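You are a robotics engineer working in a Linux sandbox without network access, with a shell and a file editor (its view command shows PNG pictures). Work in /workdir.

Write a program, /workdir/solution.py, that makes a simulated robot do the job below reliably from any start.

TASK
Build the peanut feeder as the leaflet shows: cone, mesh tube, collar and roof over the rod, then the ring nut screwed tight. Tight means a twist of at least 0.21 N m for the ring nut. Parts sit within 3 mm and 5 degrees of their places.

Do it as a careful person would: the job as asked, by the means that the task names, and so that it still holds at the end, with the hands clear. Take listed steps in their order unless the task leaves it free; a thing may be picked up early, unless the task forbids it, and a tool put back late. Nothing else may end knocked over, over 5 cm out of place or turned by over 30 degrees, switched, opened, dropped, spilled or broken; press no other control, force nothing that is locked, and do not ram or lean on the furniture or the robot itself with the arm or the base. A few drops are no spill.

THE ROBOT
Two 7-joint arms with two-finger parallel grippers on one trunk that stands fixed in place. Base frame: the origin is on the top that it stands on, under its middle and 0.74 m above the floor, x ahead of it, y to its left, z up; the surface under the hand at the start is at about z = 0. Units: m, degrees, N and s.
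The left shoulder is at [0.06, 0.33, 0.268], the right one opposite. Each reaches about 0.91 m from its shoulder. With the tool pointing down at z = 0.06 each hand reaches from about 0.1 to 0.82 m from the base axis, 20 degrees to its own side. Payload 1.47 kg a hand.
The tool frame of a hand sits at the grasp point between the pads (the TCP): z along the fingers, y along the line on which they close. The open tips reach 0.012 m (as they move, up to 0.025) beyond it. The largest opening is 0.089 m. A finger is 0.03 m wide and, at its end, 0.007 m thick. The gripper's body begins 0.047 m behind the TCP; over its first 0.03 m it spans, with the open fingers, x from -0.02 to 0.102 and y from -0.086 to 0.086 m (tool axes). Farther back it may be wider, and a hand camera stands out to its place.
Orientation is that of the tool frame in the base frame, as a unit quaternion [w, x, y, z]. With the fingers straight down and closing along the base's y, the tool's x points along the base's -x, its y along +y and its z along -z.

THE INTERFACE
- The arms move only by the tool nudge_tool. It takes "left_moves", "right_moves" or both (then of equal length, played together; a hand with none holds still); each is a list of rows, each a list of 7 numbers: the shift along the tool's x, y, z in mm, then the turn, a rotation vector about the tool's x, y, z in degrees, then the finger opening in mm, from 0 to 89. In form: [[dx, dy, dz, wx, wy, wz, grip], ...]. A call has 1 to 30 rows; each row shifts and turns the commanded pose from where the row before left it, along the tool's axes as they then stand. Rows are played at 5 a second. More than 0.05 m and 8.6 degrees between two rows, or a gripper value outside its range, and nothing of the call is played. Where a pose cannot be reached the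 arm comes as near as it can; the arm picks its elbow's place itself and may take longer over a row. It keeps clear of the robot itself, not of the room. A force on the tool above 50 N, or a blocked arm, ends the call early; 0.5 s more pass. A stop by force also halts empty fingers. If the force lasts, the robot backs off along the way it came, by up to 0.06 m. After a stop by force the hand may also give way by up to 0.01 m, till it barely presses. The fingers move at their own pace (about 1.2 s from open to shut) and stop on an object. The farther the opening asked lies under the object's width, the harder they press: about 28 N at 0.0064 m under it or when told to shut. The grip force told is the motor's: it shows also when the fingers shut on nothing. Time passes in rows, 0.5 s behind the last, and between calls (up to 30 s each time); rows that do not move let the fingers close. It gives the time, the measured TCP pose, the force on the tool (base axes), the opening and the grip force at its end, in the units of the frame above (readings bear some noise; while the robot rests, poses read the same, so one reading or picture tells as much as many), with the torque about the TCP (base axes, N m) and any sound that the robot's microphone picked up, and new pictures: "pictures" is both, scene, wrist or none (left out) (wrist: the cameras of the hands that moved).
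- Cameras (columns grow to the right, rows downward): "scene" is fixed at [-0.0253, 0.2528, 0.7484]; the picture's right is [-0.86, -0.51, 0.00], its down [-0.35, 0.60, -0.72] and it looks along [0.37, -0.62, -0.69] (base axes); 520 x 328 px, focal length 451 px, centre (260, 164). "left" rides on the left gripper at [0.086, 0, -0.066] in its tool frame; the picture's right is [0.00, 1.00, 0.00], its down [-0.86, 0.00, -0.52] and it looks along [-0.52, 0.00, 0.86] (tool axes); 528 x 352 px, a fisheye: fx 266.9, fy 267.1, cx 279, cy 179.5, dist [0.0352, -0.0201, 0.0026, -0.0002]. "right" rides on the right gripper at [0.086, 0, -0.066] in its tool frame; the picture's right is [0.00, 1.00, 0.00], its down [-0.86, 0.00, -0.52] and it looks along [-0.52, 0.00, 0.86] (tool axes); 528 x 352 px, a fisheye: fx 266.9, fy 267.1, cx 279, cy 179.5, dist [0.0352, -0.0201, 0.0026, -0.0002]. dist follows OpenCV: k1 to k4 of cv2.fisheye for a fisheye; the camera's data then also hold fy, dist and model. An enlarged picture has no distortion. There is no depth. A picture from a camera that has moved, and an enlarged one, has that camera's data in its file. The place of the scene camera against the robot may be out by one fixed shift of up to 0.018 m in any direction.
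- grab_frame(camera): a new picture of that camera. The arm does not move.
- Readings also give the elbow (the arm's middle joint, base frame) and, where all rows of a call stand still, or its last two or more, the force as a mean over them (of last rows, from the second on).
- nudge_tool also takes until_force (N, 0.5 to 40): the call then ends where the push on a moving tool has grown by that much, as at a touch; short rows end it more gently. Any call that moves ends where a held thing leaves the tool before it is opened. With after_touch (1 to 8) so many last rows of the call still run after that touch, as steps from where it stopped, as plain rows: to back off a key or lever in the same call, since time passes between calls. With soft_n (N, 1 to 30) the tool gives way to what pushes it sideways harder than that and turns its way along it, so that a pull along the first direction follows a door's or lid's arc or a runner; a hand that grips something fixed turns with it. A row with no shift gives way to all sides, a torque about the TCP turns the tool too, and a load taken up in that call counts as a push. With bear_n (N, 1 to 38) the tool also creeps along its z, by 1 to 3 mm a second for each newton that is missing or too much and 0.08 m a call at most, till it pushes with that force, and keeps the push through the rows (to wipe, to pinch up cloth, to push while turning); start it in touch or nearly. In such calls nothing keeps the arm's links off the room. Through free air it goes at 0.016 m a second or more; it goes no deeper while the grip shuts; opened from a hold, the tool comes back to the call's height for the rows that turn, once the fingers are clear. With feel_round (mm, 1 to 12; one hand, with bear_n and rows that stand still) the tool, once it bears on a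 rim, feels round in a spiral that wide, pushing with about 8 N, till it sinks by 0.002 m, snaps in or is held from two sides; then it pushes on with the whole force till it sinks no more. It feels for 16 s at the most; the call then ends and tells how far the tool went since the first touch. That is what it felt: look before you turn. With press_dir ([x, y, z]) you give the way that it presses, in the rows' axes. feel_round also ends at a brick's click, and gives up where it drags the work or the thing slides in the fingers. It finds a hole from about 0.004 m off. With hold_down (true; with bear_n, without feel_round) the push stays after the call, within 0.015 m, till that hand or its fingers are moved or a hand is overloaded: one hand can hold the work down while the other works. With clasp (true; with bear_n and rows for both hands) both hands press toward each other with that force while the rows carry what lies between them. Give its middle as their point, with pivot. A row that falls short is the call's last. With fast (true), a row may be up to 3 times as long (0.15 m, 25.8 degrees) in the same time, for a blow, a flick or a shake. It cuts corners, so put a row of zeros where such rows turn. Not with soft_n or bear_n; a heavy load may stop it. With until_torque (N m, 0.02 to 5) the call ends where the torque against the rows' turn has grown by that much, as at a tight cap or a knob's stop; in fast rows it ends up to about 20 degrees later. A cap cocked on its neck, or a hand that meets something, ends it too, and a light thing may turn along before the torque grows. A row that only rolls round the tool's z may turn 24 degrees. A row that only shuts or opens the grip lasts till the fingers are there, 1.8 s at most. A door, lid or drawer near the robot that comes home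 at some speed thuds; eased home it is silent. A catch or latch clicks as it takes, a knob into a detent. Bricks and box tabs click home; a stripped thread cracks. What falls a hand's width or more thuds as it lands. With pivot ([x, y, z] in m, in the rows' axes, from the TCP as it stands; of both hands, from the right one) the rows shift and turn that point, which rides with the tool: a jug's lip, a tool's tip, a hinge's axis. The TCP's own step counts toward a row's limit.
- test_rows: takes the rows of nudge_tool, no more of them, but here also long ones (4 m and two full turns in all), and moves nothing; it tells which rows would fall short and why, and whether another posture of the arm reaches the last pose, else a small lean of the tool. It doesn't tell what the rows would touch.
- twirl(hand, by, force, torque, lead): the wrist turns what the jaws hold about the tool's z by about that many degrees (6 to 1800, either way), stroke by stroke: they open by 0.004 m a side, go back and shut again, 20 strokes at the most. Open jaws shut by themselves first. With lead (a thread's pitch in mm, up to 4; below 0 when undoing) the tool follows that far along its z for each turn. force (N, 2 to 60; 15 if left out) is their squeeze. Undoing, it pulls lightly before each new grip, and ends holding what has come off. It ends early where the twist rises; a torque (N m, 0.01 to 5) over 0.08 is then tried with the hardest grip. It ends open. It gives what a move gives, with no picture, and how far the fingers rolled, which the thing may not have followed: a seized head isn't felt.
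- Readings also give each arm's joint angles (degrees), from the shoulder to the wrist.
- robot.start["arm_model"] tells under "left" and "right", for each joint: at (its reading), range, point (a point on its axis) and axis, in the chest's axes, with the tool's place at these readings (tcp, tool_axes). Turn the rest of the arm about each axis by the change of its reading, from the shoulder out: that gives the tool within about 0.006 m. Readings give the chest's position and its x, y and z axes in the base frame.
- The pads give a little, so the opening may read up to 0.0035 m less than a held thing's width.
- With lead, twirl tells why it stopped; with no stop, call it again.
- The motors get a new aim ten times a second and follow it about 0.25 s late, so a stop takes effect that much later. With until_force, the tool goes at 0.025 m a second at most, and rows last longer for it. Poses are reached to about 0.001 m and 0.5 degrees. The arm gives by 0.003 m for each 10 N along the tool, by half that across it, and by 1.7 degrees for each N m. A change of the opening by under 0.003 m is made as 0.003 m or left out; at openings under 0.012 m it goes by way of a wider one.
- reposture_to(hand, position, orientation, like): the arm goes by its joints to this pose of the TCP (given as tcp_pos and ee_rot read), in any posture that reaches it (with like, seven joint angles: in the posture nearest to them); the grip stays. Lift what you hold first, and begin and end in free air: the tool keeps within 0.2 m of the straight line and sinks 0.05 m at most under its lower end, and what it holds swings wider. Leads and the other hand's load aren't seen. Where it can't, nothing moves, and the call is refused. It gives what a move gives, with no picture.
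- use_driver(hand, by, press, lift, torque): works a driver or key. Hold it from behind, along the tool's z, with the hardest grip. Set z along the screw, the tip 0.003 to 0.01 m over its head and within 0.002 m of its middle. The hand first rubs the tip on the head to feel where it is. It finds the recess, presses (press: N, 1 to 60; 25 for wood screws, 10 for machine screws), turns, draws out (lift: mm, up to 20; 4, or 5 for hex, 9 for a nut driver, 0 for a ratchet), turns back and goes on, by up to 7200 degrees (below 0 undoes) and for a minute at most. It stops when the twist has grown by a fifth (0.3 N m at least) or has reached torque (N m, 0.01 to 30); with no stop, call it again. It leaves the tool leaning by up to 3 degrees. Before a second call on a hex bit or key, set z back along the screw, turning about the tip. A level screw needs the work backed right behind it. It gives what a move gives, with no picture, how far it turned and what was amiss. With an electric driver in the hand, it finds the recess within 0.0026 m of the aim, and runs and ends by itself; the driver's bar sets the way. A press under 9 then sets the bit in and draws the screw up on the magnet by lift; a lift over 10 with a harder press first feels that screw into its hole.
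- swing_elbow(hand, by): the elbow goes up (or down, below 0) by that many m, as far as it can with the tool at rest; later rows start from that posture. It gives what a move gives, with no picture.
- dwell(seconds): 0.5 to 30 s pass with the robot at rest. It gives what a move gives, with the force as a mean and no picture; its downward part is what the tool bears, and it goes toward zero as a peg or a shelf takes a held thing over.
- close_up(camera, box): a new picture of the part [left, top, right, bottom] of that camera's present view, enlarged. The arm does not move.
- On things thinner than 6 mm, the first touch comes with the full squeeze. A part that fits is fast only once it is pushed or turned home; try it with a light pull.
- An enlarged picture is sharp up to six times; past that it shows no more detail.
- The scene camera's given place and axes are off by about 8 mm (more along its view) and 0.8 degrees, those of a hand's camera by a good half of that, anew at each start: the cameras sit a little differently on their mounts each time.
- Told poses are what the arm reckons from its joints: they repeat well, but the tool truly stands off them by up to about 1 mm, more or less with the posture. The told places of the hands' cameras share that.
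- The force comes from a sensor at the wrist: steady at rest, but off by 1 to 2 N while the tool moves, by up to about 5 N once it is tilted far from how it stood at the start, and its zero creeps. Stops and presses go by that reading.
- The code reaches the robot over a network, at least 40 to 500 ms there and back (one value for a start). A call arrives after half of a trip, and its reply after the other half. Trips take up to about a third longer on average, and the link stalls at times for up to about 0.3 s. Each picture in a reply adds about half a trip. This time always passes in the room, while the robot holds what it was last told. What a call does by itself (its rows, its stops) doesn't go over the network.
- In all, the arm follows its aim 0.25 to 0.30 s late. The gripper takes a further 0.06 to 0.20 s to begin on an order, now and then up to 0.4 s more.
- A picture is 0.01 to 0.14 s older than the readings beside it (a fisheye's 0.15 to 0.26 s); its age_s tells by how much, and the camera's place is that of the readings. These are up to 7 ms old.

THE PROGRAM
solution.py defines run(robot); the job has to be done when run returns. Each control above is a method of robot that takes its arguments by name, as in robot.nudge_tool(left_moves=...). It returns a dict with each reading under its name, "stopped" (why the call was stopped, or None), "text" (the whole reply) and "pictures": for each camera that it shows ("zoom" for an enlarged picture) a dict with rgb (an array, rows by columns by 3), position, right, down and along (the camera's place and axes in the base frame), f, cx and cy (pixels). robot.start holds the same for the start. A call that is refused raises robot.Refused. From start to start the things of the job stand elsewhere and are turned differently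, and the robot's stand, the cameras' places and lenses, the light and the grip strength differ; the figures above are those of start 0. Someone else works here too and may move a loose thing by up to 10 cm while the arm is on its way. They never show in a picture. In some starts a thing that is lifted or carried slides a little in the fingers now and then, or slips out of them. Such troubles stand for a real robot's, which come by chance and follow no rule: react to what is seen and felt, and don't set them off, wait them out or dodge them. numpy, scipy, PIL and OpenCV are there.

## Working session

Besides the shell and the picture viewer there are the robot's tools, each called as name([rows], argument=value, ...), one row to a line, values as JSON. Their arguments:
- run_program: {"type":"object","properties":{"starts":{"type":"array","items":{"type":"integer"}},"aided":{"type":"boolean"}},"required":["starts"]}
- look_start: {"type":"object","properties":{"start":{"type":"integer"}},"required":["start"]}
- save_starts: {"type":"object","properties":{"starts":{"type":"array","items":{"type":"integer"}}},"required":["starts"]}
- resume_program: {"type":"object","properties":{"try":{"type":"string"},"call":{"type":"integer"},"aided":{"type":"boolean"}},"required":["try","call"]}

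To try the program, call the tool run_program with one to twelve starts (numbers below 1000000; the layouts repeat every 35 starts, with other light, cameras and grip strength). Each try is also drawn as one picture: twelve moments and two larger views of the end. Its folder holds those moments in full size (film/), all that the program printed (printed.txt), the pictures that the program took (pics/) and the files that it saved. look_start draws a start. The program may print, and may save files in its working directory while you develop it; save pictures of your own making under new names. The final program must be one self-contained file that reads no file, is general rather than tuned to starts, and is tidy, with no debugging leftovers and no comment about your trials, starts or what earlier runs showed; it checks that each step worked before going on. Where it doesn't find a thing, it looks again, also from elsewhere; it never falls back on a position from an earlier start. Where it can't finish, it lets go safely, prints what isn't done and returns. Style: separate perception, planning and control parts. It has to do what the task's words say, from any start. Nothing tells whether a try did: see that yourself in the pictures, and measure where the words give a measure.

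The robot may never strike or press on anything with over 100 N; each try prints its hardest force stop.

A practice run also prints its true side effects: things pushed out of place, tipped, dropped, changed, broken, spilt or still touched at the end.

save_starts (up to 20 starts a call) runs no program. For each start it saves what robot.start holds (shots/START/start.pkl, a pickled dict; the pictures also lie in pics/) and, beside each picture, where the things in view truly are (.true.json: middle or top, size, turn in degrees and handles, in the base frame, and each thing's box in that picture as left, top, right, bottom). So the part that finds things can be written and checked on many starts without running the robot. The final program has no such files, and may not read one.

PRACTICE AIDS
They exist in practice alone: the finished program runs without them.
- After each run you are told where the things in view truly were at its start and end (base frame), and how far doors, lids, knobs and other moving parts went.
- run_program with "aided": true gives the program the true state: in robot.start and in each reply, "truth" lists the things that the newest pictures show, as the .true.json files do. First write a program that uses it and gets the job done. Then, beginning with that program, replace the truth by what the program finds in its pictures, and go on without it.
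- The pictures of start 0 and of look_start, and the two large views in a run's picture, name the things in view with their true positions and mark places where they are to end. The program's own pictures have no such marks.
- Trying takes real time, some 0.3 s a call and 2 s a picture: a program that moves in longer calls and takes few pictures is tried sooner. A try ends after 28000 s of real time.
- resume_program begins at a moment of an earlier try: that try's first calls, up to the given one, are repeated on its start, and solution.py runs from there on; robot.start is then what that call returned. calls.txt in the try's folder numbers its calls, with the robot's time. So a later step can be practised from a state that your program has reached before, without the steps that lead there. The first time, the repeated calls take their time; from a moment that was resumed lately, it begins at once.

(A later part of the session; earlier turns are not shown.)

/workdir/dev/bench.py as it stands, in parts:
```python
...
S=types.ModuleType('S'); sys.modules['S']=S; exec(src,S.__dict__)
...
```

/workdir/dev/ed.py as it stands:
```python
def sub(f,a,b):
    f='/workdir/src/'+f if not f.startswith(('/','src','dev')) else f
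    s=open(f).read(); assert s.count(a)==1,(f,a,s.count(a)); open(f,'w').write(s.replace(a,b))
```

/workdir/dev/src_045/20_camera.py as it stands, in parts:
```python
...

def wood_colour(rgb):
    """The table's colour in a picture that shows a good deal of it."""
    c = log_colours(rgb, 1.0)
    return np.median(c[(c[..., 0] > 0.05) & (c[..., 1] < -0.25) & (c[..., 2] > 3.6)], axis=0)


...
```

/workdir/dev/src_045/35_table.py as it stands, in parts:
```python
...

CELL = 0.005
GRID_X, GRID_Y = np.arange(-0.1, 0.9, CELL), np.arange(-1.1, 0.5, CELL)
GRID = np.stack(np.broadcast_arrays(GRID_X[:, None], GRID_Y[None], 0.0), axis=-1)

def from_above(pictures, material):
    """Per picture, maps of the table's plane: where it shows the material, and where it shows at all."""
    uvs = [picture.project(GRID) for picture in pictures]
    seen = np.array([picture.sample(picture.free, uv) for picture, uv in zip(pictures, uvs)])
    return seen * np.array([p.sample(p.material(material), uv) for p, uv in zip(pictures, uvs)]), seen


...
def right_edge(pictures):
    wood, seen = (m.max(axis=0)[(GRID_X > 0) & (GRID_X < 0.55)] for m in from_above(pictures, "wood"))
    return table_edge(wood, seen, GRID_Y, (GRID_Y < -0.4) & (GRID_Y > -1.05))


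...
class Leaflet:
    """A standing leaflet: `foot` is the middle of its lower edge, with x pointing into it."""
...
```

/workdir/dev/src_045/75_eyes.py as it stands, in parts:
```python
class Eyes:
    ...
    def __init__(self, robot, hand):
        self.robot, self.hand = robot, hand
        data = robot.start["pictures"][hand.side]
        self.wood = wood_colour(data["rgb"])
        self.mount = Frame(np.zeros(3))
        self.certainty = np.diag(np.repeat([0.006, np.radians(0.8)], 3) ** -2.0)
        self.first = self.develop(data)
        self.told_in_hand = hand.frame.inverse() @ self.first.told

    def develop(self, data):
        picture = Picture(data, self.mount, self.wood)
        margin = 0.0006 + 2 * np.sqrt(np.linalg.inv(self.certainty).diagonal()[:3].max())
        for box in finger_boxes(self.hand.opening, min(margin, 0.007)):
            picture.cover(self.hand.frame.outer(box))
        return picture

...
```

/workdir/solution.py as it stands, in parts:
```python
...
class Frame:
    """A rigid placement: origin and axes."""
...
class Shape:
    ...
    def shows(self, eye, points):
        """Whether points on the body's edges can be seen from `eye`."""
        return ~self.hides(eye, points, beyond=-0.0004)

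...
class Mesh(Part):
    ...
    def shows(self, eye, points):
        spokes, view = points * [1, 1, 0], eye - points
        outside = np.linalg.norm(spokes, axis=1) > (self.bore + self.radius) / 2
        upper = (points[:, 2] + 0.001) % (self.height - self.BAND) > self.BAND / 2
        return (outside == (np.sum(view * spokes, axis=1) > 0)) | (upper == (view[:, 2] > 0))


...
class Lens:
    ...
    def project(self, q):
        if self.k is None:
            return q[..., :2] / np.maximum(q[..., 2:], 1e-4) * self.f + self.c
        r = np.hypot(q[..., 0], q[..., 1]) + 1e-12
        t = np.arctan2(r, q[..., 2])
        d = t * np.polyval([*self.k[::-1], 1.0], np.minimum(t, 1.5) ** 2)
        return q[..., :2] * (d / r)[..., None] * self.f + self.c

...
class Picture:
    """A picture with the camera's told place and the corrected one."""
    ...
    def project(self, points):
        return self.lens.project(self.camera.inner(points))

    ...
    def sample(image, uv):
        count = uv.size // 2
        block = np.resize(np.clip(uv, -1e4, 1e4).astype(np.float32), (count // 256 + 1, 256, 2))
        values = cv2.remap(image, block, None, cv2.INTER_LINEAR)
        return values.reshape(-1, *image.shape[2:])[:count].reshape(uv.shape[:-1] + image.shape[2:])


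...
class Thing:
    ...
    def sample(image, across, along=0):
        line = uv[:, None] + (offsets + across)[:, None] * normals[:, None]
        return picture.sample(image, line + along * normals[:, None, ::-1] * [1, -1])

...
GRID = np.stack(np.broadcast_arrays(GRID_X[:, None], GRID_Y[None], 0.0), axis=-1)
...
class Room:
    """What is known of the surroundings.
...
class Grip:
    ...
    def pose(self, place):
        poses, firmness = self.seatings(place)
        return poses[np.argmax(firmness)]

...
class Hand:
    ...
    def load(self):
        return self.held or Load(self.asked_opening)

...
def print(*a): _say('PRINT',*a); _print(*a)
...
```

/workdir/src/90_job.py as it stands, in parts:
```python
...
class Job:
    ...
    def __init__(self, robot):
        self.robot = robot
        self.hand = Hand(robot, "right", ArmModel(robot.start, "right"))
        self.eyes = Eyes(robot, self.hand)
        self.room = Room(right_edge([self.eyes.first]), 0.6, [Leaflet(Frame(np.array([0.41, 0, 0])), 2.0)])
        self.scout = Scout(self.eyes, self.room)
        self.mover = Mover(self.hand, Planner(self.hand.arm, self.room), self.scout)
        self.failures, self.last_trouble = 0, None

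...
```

View /workdir/dev/a.png

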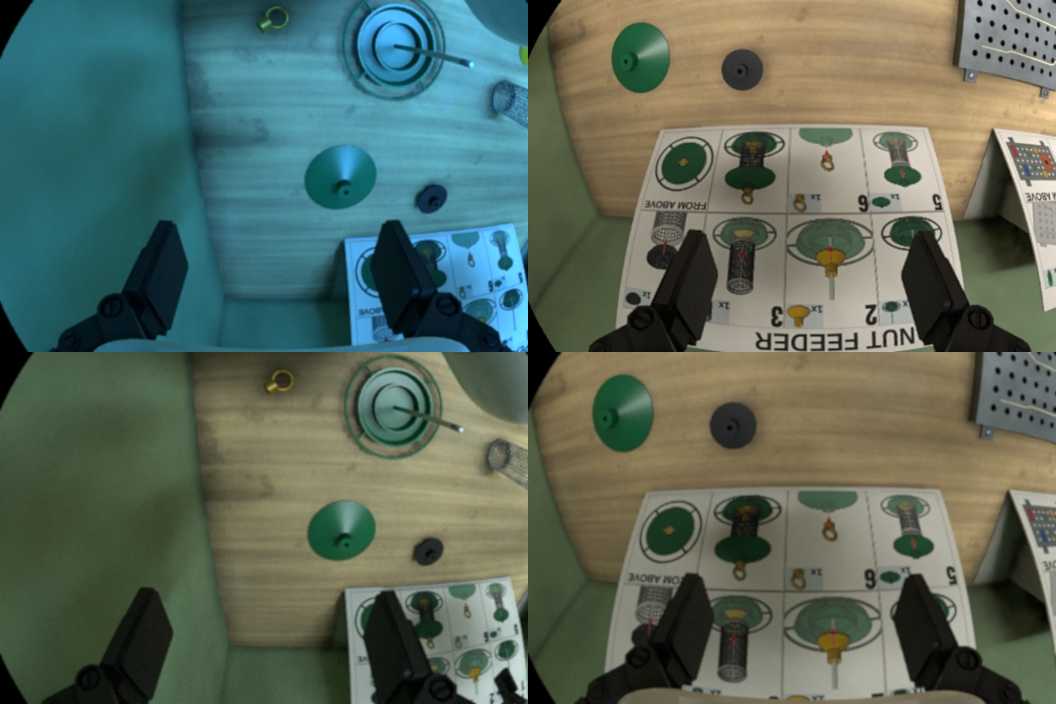

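save_starts(starts=[519,520,521,522,523,524,525,526,527,528,529,530,531,532,533,534,535,536,537,538])

```text
shots/519: start.pkl, pics/000_scene.true.json, pics/000_right.true.json, pics/000_left.true.json
shots/520: start.pkl, pics/000_scene.true.json, pics/000_right.true.json, pics/000_left.true.json
shots/521: start.pkl, pics/000_scene.true.json, pics/000_right.true.json, pics/000_left.true.json
shots/522: start.pkl, pics/000_scene.true.json, pics/000_right.true.json, pics/000_left.true.json
shots/523: start.pkl, pics/000_scene.true.json, pics/000_right.true.json, pics/000_left.true.json
shots/524: start.pkl, pics/000_scene.true.json, pics/000_right.true.json, pics/000_left.true.json
shots/525: start.pkl, pics/000_scene.true.json, pics/000_right.true.json, pics/000_left.true.json
shots/526: start.pkl, pics/000_scene.true.json, pics/000_right.true.json, pics/000_left.true.json
shots/527: start.pkl, pics/000_scene.true.json, pics/000_right.true.json, pics/000_left.true.json
shots/528: start.pkl, pics/000_scene.true.json, pics/000_right.true.json, pics/000_left.true.json
shots/529: start.pkl, pics/000_scene.true.json, pics/000_right.true.json, pics/000_left.true.json
shots/530: start.pkl, pics/000_scene.true.json, pics/000_right.true.json, pics/000_left.true.json
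shots/531: start.pkl, pics/000_scene.true.json, pics/000_right.true.json, pics/000_left.true.json
shots/532: start.pkl, pics/000_scene.true.json, pics/000_right.true.json, pics/000_left.true.json
shots/533: start.pkl, pics/000_scene.true.json, pics/000_right.true.json, pics/000_left.true.json
shots/534: start.pkl, pics/000_scene.true.json, pics/000_right.true.json, pics/000_left.true.json
shots/535: start.pkl, pics/000_scene.true.json, pics/000_right.true.json, pics/000_left.true.json
shots/536: start.pkl, pics/000_scene.true.json, pics/000_right.true.json, pics/000_left.true.json
shots/537: start.pkl, pics/000_scene.true.json, pics/000_right.true.json, pics/000_left.true.json
shots/538: start.pkl, pics/000_scene.true.json, pics/000_right.true.json, pics/000_left.true.json
```

```bash
cd /workdir && cat dev/ed.py && python3 - <<'E'
import pickle,glob,numpy as np,sys
sys.path.insert(0,'/workdir')
import solution as S
for k in sorted(int(d.split('/')[1]) for d in glob.glob('shots/*')):
    s=pickle.load(open('shots/%d/start.pkl'%k,'rb')); o=[]
    for cam in('right','left','scene'):
        data=s['pictures'][cam]
        p=S.Picture(data,S.Frame(np.zeros(3)),np.zeros(3))
        uv=p.project(S.GRID[(S.GRID_X>0.12)&(S.GRID_X<0.38)][:,(S.GRID_Y>-0.45)&(S.GRID_Y<0)])
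        v=p.sample(p.smooth,uv)[p.lens.shows(uv)]+1
        if not len(v): o.append('none'); continue
        r=np.median(v/v[:,1:2],axis=0)
        o.append('%.2f %.2f %3d n=%4d'%(r[0],r[2],np.median(v[:,1]),len(v)))
    print(k,' | '.join(o), np.round(s['right_tcp_pos'],2))
E
```

```text
def sub(f,a,b):
    f='/workdir/src/'+f if not f.startswith(('/','src','dev')) else f
    s=open(f).read(); assert s.count(a)==1,(f,a,s.count(a)); open(f,'w').write(s.replace(a,b))
0 1.18 0.70 153 n=1423 | 1.21 0.68 111 n= 998 | 1.18 0.68 118 n=4369 [ 0.44 -0.47  0.29]
1 1.22 0.69 108 n=1982 | 1.20 0.69 118 n=2624 | 1.19 0.69 105 n=4526 [ 0.41 -0.49  0.32]
2 1.16 0.74 157 n=4112 | 1.17 0.74 141 n=2591 | 1.21 0.75  98 n=4680 [ 0.15 -0.61  0.33]
3 1.20 0.73 125 n=3486 | 1.14 0.74 106 n=1243 | 1.19 0.71 106 n=4256 [ 0.35 -0.45  0.35]
4 1.19 0.71 138 n=3754 | 1.17 0.71 132 n= 672 | 1.17 0.72  93 n=4604 [ 0.07 -0.62  0.26]
5 1.15 0.73 134 n=4500 | 1.20 0.71 150 n=2445 | 1.19 0.71 115 n=3941 [ 0.07 -0.62  0.35]
6 1.16 0.72 122 n=4427 | 1.18 0.70 133 n= 171 | 1.21 0.72 127 n=4621 [ 0.27 -0.38  0.25]
7 1.14 0.70 109 n=4507 | 1.17 0.70 115 n=2513 | 1.18 0.70  82 n=4680 [ 0.07 -0.62  0.35]
8 1.10 0.74 133 n=4314 | 1.11 0.73 125 n= 831 | 1.20 0.71 140 n=4653 [ 0.15 -0.61  0.35]
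9 1.15 0.74  91 n=2449 | 1.18 0.71  91 n=2603 | 1.17 0.73 113 n=4133 [ 0.4  -0.42  0.35]
10 1.14 0.71 157 n=1944 | 1.19 0.68 143 n= 850 | 1.19 0.67 133 n=3972 [ 0.4  -0.5   0.29]
11 1.16 0.72 116 n=3406 | 1.29 0.67 102 n=1188 | 1.18 0.71 114 n=4680 [ 0.35 -0.43  0.35]
12 1.17 0.71 122 n=3516 | 1.16 0.70 132 n=1244 | 1.24 0.67  87 n=4680 [ 0.34 -0.43  0.32]
13 1.23 0.69 131 n=3585 | 1.17 0.70 140 n=1213 | 1.22 0.68 132 n=4679 [ 0.15 -0.61  0.28]
14 1.20 0.70 131 n=2496 | 1.16 0.71 134 n= 851 | 1.15 0.72 132 n=4053 [ 0.39 -0.41  0.3 ]
15 1.14 0.70  87 n=3937 | 1.22 0.70 145 n=1163 | 0.99 0.80  92 n=4680 [ 0.07 -0.62  0.28]
16 1.17 0.72 155 n=2897 | 1.19 0.70 122 n=1118 | 1.14 0.71 122 n=3208 [ 0.35 -0.5   0.3 ]
17 1.20 0.71 115 n=3020 | 1.19 0.71 128 n=2604 | 1.21 0.69 135 n=4043 [ 0.36 -0.46  0.32]
18 1.23 0.67 129 n=3956 | 1.19 0.67 127 n=2534 | 1.18 0.69 157 n=4443 [ 0.15 -0.61  0.31]
19 1.16 0.74 132 n=1604 | 1.15 0.74 145 n=2498 | 1.17 0.73 138 n=3475 [ 0.41 -0.49  0.27]
20 1.20 0.70 120 n=4171 | 1.21 0.71 128 n=1337 | 1.21 0.71  93 n=3752 [ 0.07 -0.62  0.3 ]
21 1.20 0.67 116 n=4064 | 1.18 0.68 101 n=1254 | 1.18 0.72 134 n=4680 [ 0.29 -0.44  0.29]
22 1.20 0.70 109 n=4294 | 1.23 0.69 126 n=1167 | 1.18 0.70  93 n=4680 [ 0.28 -0.37  0.26]
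23 1.15 0.70 173 n=2250 | 1.18 0.69 152 n=1169 | 1.19 0.68 150 n=4300 [ 0.38 -0.52  0.3 ]
24 1.15 0.69 127 n=3576 | 1.22 0.67 114 n= 852 | 1.17 0.70 115 n=4680 [ 0.32 -0.43  0.28]
25 1.11 0.74 134 n=2592 | 1.13 0.72 134 n=1208 | 1.17 0.73 133 n=4601 [ 0.39 -0.42  0.31]
26 1.20 0.71 123 n=3488 | 1.21 0.71 129 n=1111 | 1.24 0.69 117 n=3935 [ 0.34 -0.43  0.35]
27 1.17 0.70 133 n=3124 | 1.17 0.73 158 n= 794 | 1.09 0.78 137 n=4680 [ 0.07 -0.73  0.3 ]
28 1.20 0.71 146 n=4336 | 1.12 0.76 147 n=2541 | 1.18 0.74 154 n=4176 [ 0.07 -0.62  0.32]
29 1.22 0.68 110 n=1289 | 1.30 0.66 115 n=2730 | 1.23 0.68 104 n=4582 [ 0.46 -0.41  0.31]
30 1.29 0.65 136 n=4313 | 1.21 0.69 145 n= 863 | 1.25 0.66 120 n=4680 [ 0.15 -0.61  0.35]
31 1.19 0.73 136 n=4174 | 1.13 0.75 137 n=1010 | 1.19 0.73 132 n=3381 [ 0.07 -0.62  0.3 ]
32 1.19 0.68 120 n=4054 | 1.23 0.69 160 n=2559 | 1.26 0.66 115 n=4638 [ 0.07 -0.62  0.29]
33 1.15 0.71 127 n=4259 | 1.19 0.71 135 n=2594 | 1.23 0.69 121 n=4083 [ 0.29 -0.44  0.31]
34 1.18 0.73 156 n=3044 | 1.13 0.73 141 n= 967 | 1.23 0.72 141 n=4552 [ 0.36 -0.39  0.32]
197 0.53 1.13 153 n=4469 | 1.18 0.72 142 n=1211 | 1.18 0.74 121 n=4680 [ 0.27 -0.38  0.26]
500 1.15 0.72 130 n=1565 | 1.14 0.71 116 n=1049 | 1.18 0.71 141 n=4155 [ 0.42 -0.5   0.29]
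501 1.33 0.66 114 n=3207 | 1.25 0.67 100 n=1254 | 1.24 0.70 102 n=4680 [ 0.34 -0.38  0.28]
502 1.16 0.73 121 n=3968 | 1.16 0.70 100 n=1147 | 1.30 0.69  83 n=4680 [ 0.3  -0.35  0.26]
503 1.19 0.73 150 n=3723 | 1.20 0.72 151 n=1201 | 1.18 0.71 136 n=3195 [ 0.15 -0.61  0.3 ]
504 1.22 0.66 113 n=3037 | 1.22 0.66 114 n=2545 | 1.21 0.67 108 n=4227 [ 0.37 -0.43  0.33]
505 1.13 0.72 100 n=3729 | 1.12 0.73 123 n=2575 | 1.19 0.73 107 n=3528 [ 0.07 -0.62  0.26]
506 1.17 0.77 198 n=3753 | 1.17 0.73 125 n= 875 | 1.20 0.74 142 n=3302 [ 0.33 -0.49  0.35]
507 1.07 0.75 150 n=1509 | 1.20 0.69 152 n= 904 | 1.17 0.70 164 n=4202 [ 0.42 -0.48  0.27]
508 1.15 0.71 135 n=3934 | 1.15 0.72 116 n=1296 | 1.14 0.72 130 n=4134 [ 0.15 -0.61  0.31]
509 1.19 0.72 126 n=3306 | 1.17 0.71 134 n=2586 | 1.15 0.71  89 n=3108 [ 0.36 -0.5   0.35]
510 1.16 0.75 136 n=4209 | 1.14 0.77 134 n=2519 | 1.25 0.72  93 n=4649 [ 0.07 -0.62  0.31]
511 1.16 0.75 134 n=4321 | 1.22 0.72 119 n=2536 | 1.19 0.74 107 n=4680 [ 0.3  -0.46  0.35]
512 1.02 0.77 137 n=4622 | 1.13 0.72 125 n= 979 | 1.13 0.73  93 n=4680 [ 0.25 -0.39  0.29]
513 1.15 0.76 141 n=4090 | 1.16 0.74 118 n=2528 | 1.16 0.73  96 n=4409 [ 0.3  -0.45  0.3 ]
514 1.07 0.76 101 n=3478 | 1.21 0.71 105 n=1288 | 1.21 0.70 123 n=4680 [ 0.35 -0.46  0.35]
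515 1.16 0.73 152 n=2743 | 1.19 0.69 119 n=  18 | 1.19 0.71 148 n=4430 [ 0.38 -0.42  0.32]
516 1.16 0.73 155 n=1481 | 1.19 0.70 125 n=1330 | 1.23 0.69 133 n=4477 [ 0.44 -0.47  0.3 ]
517 1.16 0.72 112 n=3264 | 1.17 0.73 145 n=2635 | 0.98 0.98 209 n=4680 [ 0.07 -0.73  0.31]
518 1.22 0.66 126 n=3894 | 1.12 0.70 140 n=1218 | 1.18 0.69 133 n=3217 [ 0.07 -0.62  0.27]
519 1.10 0.77 126 n=1270 | 1.14 0.74 122 n=2653 | 1.10 0.77 126 n=4600 [ 0.44 -0.3   0.25]
520 1.17 0.70 145 n=4335 | 1.20 0.67 128 n=2555 | 1.20 0.66 125 n=3931 [ 0.15 -0.61  0.35]
521 1.16 0.74 193 n=4195 | 1.18 0.74 144 n=2480 | 1.09 0.76 105 n=4469 [ 0.07 -0.62  0.31]
522 1.18 0.73 126 n=3788 | 1.17 0.74 135 n=1026 | 1.21 0.71 144 n=3228 [ 0.07 -0.62  0.26]
523 1.19 0.69 133 n=1419 | 1.27 0.64  94 n=1268 | 1.20 0.69 118 n=4156 [ 0.45 -0.49  0.31]
524 1.11 0.74 113 n=2391 | 1.14 0.73 111 n=2524 | 1.11 0.74 124 n=4483 [ 0.38 -0.51  0.31]
525 1.20 0.68 167 n=2138 | 1.23 0.67 158 n=1353 | 1.22 0.66 132 n=4621 [ 0.41 -0.52  0.33]
526 1.24 0.69 122 n=1240 | 1.21 0.69 119 n=1341 | 1.20 0.71 124 n=4574 [ 0.44 -0.47  0.27]
527 1.17 0.70 143 n=2924 | 0.40 0.62  71 n=  50 | 1.20 0.71 127 n=4680 [ 0.36 -0.56  0.35]
528 1.18 0.75 126 n=1705 | 1.17 0.75 157 n=2559 | 0.99 1.00 172 n=4680 [ 0.4  -0.5   0.27]
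529 1.14 0.75 137 n=4441 | 1.20 0.73 151 n= 920 | 1.18 0.73  79 n=3085 [ 0.07 -0.62  0.34]
530 1.15 0.72 146 n=3991 | 1.19 0.70 136 n= 632 | 1.20 0.69 140 n=3958 [ 0.15 -0.61  0.32]
531 1.06 0.77 150 n=3678 | 1.15 0.69 144 n=1171 | 1.20 0.68 107 n=4671 [ 0.33 -0.44  0.32]
532 1.19 0.71  89 n=4367 | 1.19 0.72 139 n=2431 | 1.02 0.76 135 n=4680 [ 0.07 -0.62  0.33]
533 1.14 0.71 139 n=3598 | 1.09 0.71 105 n= 932 | 1.18 0.70 139 n=4647 [ 0.15 -0.61  0.28]
534 1.13 0.75 114 n=3178 | 1.15 0.74 113 n=2623 | 1.16 0.73 114 n=4586 [ 0.32 -0.45  0.25]
535 1.15 0.73 149 n=2726 | 0.96 0.70 113 n= 381 | 1.16 0.70 136 n=4163 [ 0.39 -0.45  0.34]
536 1.24 0.69 111 n=4451 | 1.23 0.68 116 n=2505 | 1.28 0.68 102 n=4680 [ 0.28 -0.42  0.33]
537 1.20 0.68 146 n=4130 | 1.24 0.67 122 n=1244 | 1.25 0.64  82 n=4680 [ 0.31 -0.44  0.34]
538 1.13 0.74 153 n=3679 | 1.13 0.72 138 n=1244 | 0.98 1.00 168 n=4680 [ 0.15 -0.61  0.29]
```

```bash
cd /workdir && cp -r src dev/src_047 && PYTHONPATH=dev python3 - <<'E'
from ed import sub
sub('20_camera.py','''def wood_colour(rgb):
    """The table's colour in a picture that shows a good deal of it."""
''','''def wood_colour(rgb):
    """The table's colour in a balanced picture that shows a good deal of it."""
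''')
sub('35_table.py','''def from_above(pictures, material):''','''def white_balance(data):
    """Gains that undo a camera's colour cast and poor exposure, judged by the table in front of the right arm."""
    picture = Picture(data, Frame(np.zeros(3)), np.zeros(3))
    uv = picture.project(GRID[(GRID_X > 0.12) & (GRID_X < 0.38)][:, (GRID_Y > -0.45) & (GRID_Y < 0)])
    table = picture.sample(picture.smooth, uv)[picture.lens.shows(uv)] + 1
    brightness = np.median(table[:, 1])
    return WOOD_HUE / np.median(table / table[:, 1:2], axis=0) * np.clip(brightness, 100, 170) / brightness


def from_above(pictures, material):''')
sub('35_table.py','''CELL = 0.005
''','''WOOD_HUE = np.array([1.17, 1.0, 0.715])
CELL = 0.005
''')
sub('75_eyes.py','''        self.wood = wood_colour(data["rgb"])
''','''        self.gains = white_balance(data)
        self.wood = wood_colour(self.gains * data["rgb"])
''')
sub('75_eyes.py','''        picture = Picture(data, self.mount, self.wood)
''','''        picture = Picture({**data, "rgb": self.gains * data["rgb"]}, self.mount, self.wood)
''')
sub('90_job.py','''        self.room = Room(right_edge([self.eyes.first]), 0.6, [Leaflet(Frame(np.array([0.41, 0, 0])), 2.0)])
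''','''        right_wall = right_edge([self.eyes.first]) or min(self.hand.pose[1] - 0.09, -0.5)
        self.room = Room(right_wall, 0.6, [Leaflet(Frame(np.array([0.41, 0, 0])), 2.0)])
''')
E
bash dev/build.sh; cat > dev/t_cast.py <<'E'
import pickle,glob,numpy as np,sys
sys.path.insert(0,'/workdir')
import solution as S
class R:
    Refused=Exception
res={}
for k in sorted(int(d.split('/')[1]) for d in glob.glob('shots/*')):
    r=R(); r.start=pickle.load(open('shots/%d/start.pkl'%k,'rb'))
    j=S.Job(r)
    res.setdefault(k%35,[]).append('%d: %.3f hand %.2f wood %s'%(k,j.room.right_wall,j.hand.pose[1],j.eyes.wood.round(2)))
for k in sorted(res): print(' | '.join(res[k]))
E
python3 dev/t_cast.py; cat dev/bench.py
```

```text
0: -0.648 hand -0.47 wood [ 0.15 -0.42  4.81] | 525: -0.643 hand -0.52 wood [ 0.16 -0.42  4.89]
1: -0.643 hand -0.49 wood [ 0.16 -0.41  4.54] | 526: -0.653 hand -0.47 wood [ 0.16 -0.42  4.61]
2: -0.698 hand -0.61 wood [ 0.16 -0.42  4.82] | 527: -0.693 hand -0.56 wood [ 0.16 -0.42  4.77]
3: -0.643 hand -0.45 wood [ 0.16 -0.41  4.68] | 528: -0.643 hand -0.50 wood [ 0.16 -0.43  4.59]
4: -0.753 hand -0.62 wood [ 0.16 -0.43  4.64] | 529: -0.738 hand -0.62 wood [ 0.16 -0.42  4.76]
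5: -0.748 hand -0.62 wood [ 0.16 -0.42  4.64] | 530: -0.738 hand -0.61 wood [ 0.16 -0.43  4.69]
6: -0.588 hand -0.38 wood [ 0.16 -0.41  4.65] | 531: -0.603 hand -0.44 wood [ 0.16 -0.41  4.9 ]
7: -0.743 hand -0.62 wood [ 0.17 -0.41  4.72] | 532: -0.753 hand -0.62 wood [ 0.16 -0.41  4.57]
8: -0.753 hand -0.61 wood [ 0.16 -0.43  4.65] | 533: -0.748 hand -0.61 wood [ 0.16 -0.43  4.64]
9: -0.543 hand -0.42 wood [ 0.16 -0.41  4.59] | 534: -0.548 hand -0.45 wood [ 0.16 -0.41  4.67]
10: -0.643 hand -0.50 wood [ 0.16 -0.43  4.85] | 500: -0.648 hand -0.50 wood [ 0.16 -0.42  4.61] | 535: -0.648 hand -0.45 wood [ 0.16 -0.42  4.77]
11: -0.548 hand -0.43 wood [ 0.15 -0.41  4.65] | 501: -0.543 hand -0.38 wood [ 0.15 -0.41  4.64] | 536: -0.543 hand -0.42 wood [ 0.15 -0.41  4.62]
12: -0.543 hand -0.43 wood [ 0.16 -0.41  4.72] | 502: -0.543 hand -0.35 wood [ 0.16 -0.41  4.72] | 537: -0.538 hand -0.44 wood [ 0.16 -0.42  4.91]
13: -0.693 hand -0.61 wood [ 0.15 -0.42  4.6 ] | 503: -0.703 hand -0.61 wood [ 0.16 -0.42  4.73] | 538: -0.693 hand -0.61 wood [ 0.15 -0.42  4.72]
14: -0.638 hand -0.41 wood [ 0.16 -0.41  4.68] | 504: -0.648 hand -0.43 wood [ 0.15 -0.41  4.58]
15: -0.788 hand -0.62 wood [ 0.2  -0.45  4.61] | 505: -0.798 hand -0.62 wood [ 0.18 -0.43  4.58]
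16: -0.648 hand -0.50 wood [ 0.16 -0.42  4.79] | 506: -0.648 hand -0.49 wood [ 0.16 -0.42  4.91]
17: -0.648 hand -0.46 wood [ 0.15 -0.41  4.57] | 507: -0.643 hand -0.48 wood [ 0.15 -0.42  4.77]
18: -0.698 hand -0.61 wood [ 0.16 -0.41  4.65] | 508: -0.693 hand -0.61 wood [ 0.15 -0.41  4.66]
19: -0.648 hand -0.49 wood [ 0.16 -0.42  4.69] | 509: -0.648 hand -0.50 wood [ 0.16 -0.41  4.67]
20: -0.798 hand -0.62 wood [ 0.16 -0.42  4.51] | 510: -0.793 hand -0.62 wood [ 0.16 -0.42  4.61]
21: -0.548 hand -0.44 wood [ 0.16 -0.41  4.67] | 511: -0.553 hand -0.46 wood [ 0.16 -0.42  4.8 ]
22: -0.498 hand -0.37 wood [ 0.15 -0.41  4.6 ] | 197: -0.493 hand -0.38 wood [ 0.15 -0.4   4.94] | 512: -0.498 hand -0.39 wood [ 0.15 -0.41  4.83]
23: -0.648 hand -0.52 wood [ 0.16 -0.42  4.91] | 513: -0.643 hand -0.45 wood [ 0.16 -0.41  4.77]
24: -0.543 hand -0.43 wood [ 0.16 -0.41  4.75] | 514: -0.548 hand -0.46 wood [ 0.16 -0.41  4.57]
25: -0.648 hand -0.42 wood [ 0.16 -0.42  4.73] | 515: -0.643 hand -0.42 wood [ 0.16 -0.42  4.81]
26: -0.698 hand -0.43 wood [ 0.16 -0.41  4.63] | 516: -0.693 hand -0.47 wood [ 0.15 -0.41  4.8 ]
27: -0.843 hand -0.73 wood [ 0.16 -0.43  4.64] | 517: -0.848 hand -0.73 wood [ 0.16 -0.42  4.47]
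28: -0.743 hand -0.62 wood [ 0.16 -0.42  4.69] | 518: -0.748 hand -0.62 wood [ 0.16 -0.43  4.51]
29: -0.543 hand -0.41 wood [ 0.15 -0.41  4.48] | 519: -0.548 hand -0.30 wood [ 0.15 -0.41  4.75]
30: -0.693 hand -0.61 wood [ 0.16 -0.42  4.57] | 520: -0.693 hand -0.61 wood [ 0.16 -0.42  4.7 ]
31: -0.748 hand -0.62 wood [ 0.16 -0.43  4.67] | 521: -0.748 hand -0.62 wood [ 0.17 -0.43  4.84]
32: -0.758 hand -0.62 wood [ 0.17 -0.43  4.6 ] | 522: -0.743 hand -0.62 wood [ 0.17 -0.44  4.57]
33: -0.643 hand -0.44 wood [ 0.15 -0.41  4.68] | 523: -0.638 hand -0.49 wood [ 0.15 -0.41  4.65]
34: -0.648 hand -0.39 wood [ 0.16 -0.42  4.83] | 524: -0.648 hand -0.51 wood [ 0.15 -0.4   4.51]
# bench.py RUNGLOB [filter] : rerun logged fits with the current source
import sys,pickle,glob,os,types,time,numpy as np,cv2
src=''.join(open(f).read() for f in sorted(glob.glob('/workdir/src/*.py')))
S=types.ModuleType('S'); sys.modules['S']=S; exec(src,S.__dict__)
SH={s.name:s for s in (S.DISH,S.ROD,*S.PARTS)}
TN={'dish':'feeder dish','cone':'feeder cone','mesh tube':'mesh tube','collar':'tube collar','roof':'feeder roof','ring nut':'ring nut'}
def load(run): return pickle.load(open(run+'/log.pkl','rb')),pickle.load(open(run+'/fits.pkl','rb'))
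def setup(L,r):
    F=lambda f:S.Frame(*f); mount=F(r['mount']); pics=[]
    for i,free in r['pics']:
        d=L[i][2]['pictures']; p=S.Picture(d.get('zoom') or d['right'],mount,r['wood']); p.free=np.unpackbits(free)[:p.free.size].reshape(p.free.shape).astype(np.float32); pics.append(p)
    things=[S.Thing([(SH[n],h) for n,h in l],F(pl),db,ax,me and tuple(SH[n] for n in me)) for l,pl,db,ax,me in r['things']]
    return things,pics,mount,[(SH[n],F(f)) for n,f in r['obs']]
def truth(L,r):
    i=r['pics'][-1][0]
    T={}
    for k in range(i+1):
        for t in L[k][2].get('truth') or []: T[t['name']]=t
    return T
def err(T,t):
    sh,pl=t.bodies()[0]; tr=T.get(TN[sh.name])
    if not tr: return np.full(3,np.nan),np.nan
    return 1000*(pl.outer((0.079 if sh is S.DISH else .0195 if sh is S.NUT else sh.height/2)*S.UP)-tr['centre']),pl.tilt-tr['tilt']
def refit(L,r,hook=None):
    things,pics,mount,obs=setup(L,r); reach=r['reach']
    if hook: reach=hook(r,things,pics) or reach
    fit=S.Fit(things,pics,mount,r['cert'],obs).run(reach,r.get('shifts',())); return things,pics,obs,fit
def tile(r,things,pics,obs,size,label='',crop=False):
    p=pics[-1]; im=p.rgb.copy(); im=(255*(im/255.)**.75).astype(np.uint8); im[p.free<.5]=im[p.free<.5]*0.6+np.array([0,0,60]); k=size/max(im.shape[:2])
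    im=cv2.resize(im,None,fx=k,fy=k,interpolation=cv2.INTER_AREA if k<1 else cv2.INTER_CUBIC); t=np.zeros((size,size,3),np.uint8); t[:im.shape[0],:im.shape[1]]=im[:size,:size]
    A=[b for th in things for b in th.bodies()]+list(obs)
    for th in things:
        for sh,f in th.bodies():
            if th.measured and sh not in th.measured: continue
            pts,_,outer,_=S.visible_outline(p,sh,f,[],[b for b in A if b[0] is not sh])
            for (u,v),o in zip(p.project(pts),outer): cv2.circle(t,(int((u+.5)*k),int((v+.5)*k)),1 if size>380 else 0,(255,0,0) if o else (0,80,255),-1)
    s='%s %d %s %s'%(label,r['idx'],r['who'][:12],' '.join('%s %.2f'%(th.layers[0][0].name[:6],th.match) for th in things))
    for c,w in (((0,0,0),3),((255,255,255),1)): cv2.putText(t,s,(3,14),0,.42,c,w)
    return t
def sheet(T,c=None):
    c=c or (4 if len(T)>6 else 3 if len(T)>4 else min(2,len(T)))
    while len(T)%c: T.append(T[0]*0)
    if os.path.exists('/workdir/dev/a.png'): os.remove('/workdir/dev/a.png')
    cv2.imwrite('/workdir/dev/a.png',np.vstack([np.hstack(T[i:i+c]) for i in range(0,len(T),c)])[...,::-1])
def runs(g): return [r for x in g.split('+') for r in sorted(glob.glob('/workdir/runs/'+x+('' if x[-1].isdigit() and 'start' in x else '*')))]
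if __name__=='__main__':
    for run in runs(sys.argv[1]):
        L,F=load(run)
        for r in F:
            name=r['things'][0][0][0][0]
            if len(sys.argv)>2 and not eval(sys.argv[2],dict(r,name=name)): continue
            t0=time.time(); things,pics,obs,fit=refit(L,r); T=truth(L,r)
            print(r['idx'],r['who'][:12],*['%s m %.2f(%.2f) e %s t %.1f |'%(t.layers[0][0].name,t.match,o[1],err(T,t)[0].round(1).tolist(),err(T,t)[1]) for t,o in zip(things,r['out'])],'%.1fs'%(time.time()-t0))
```

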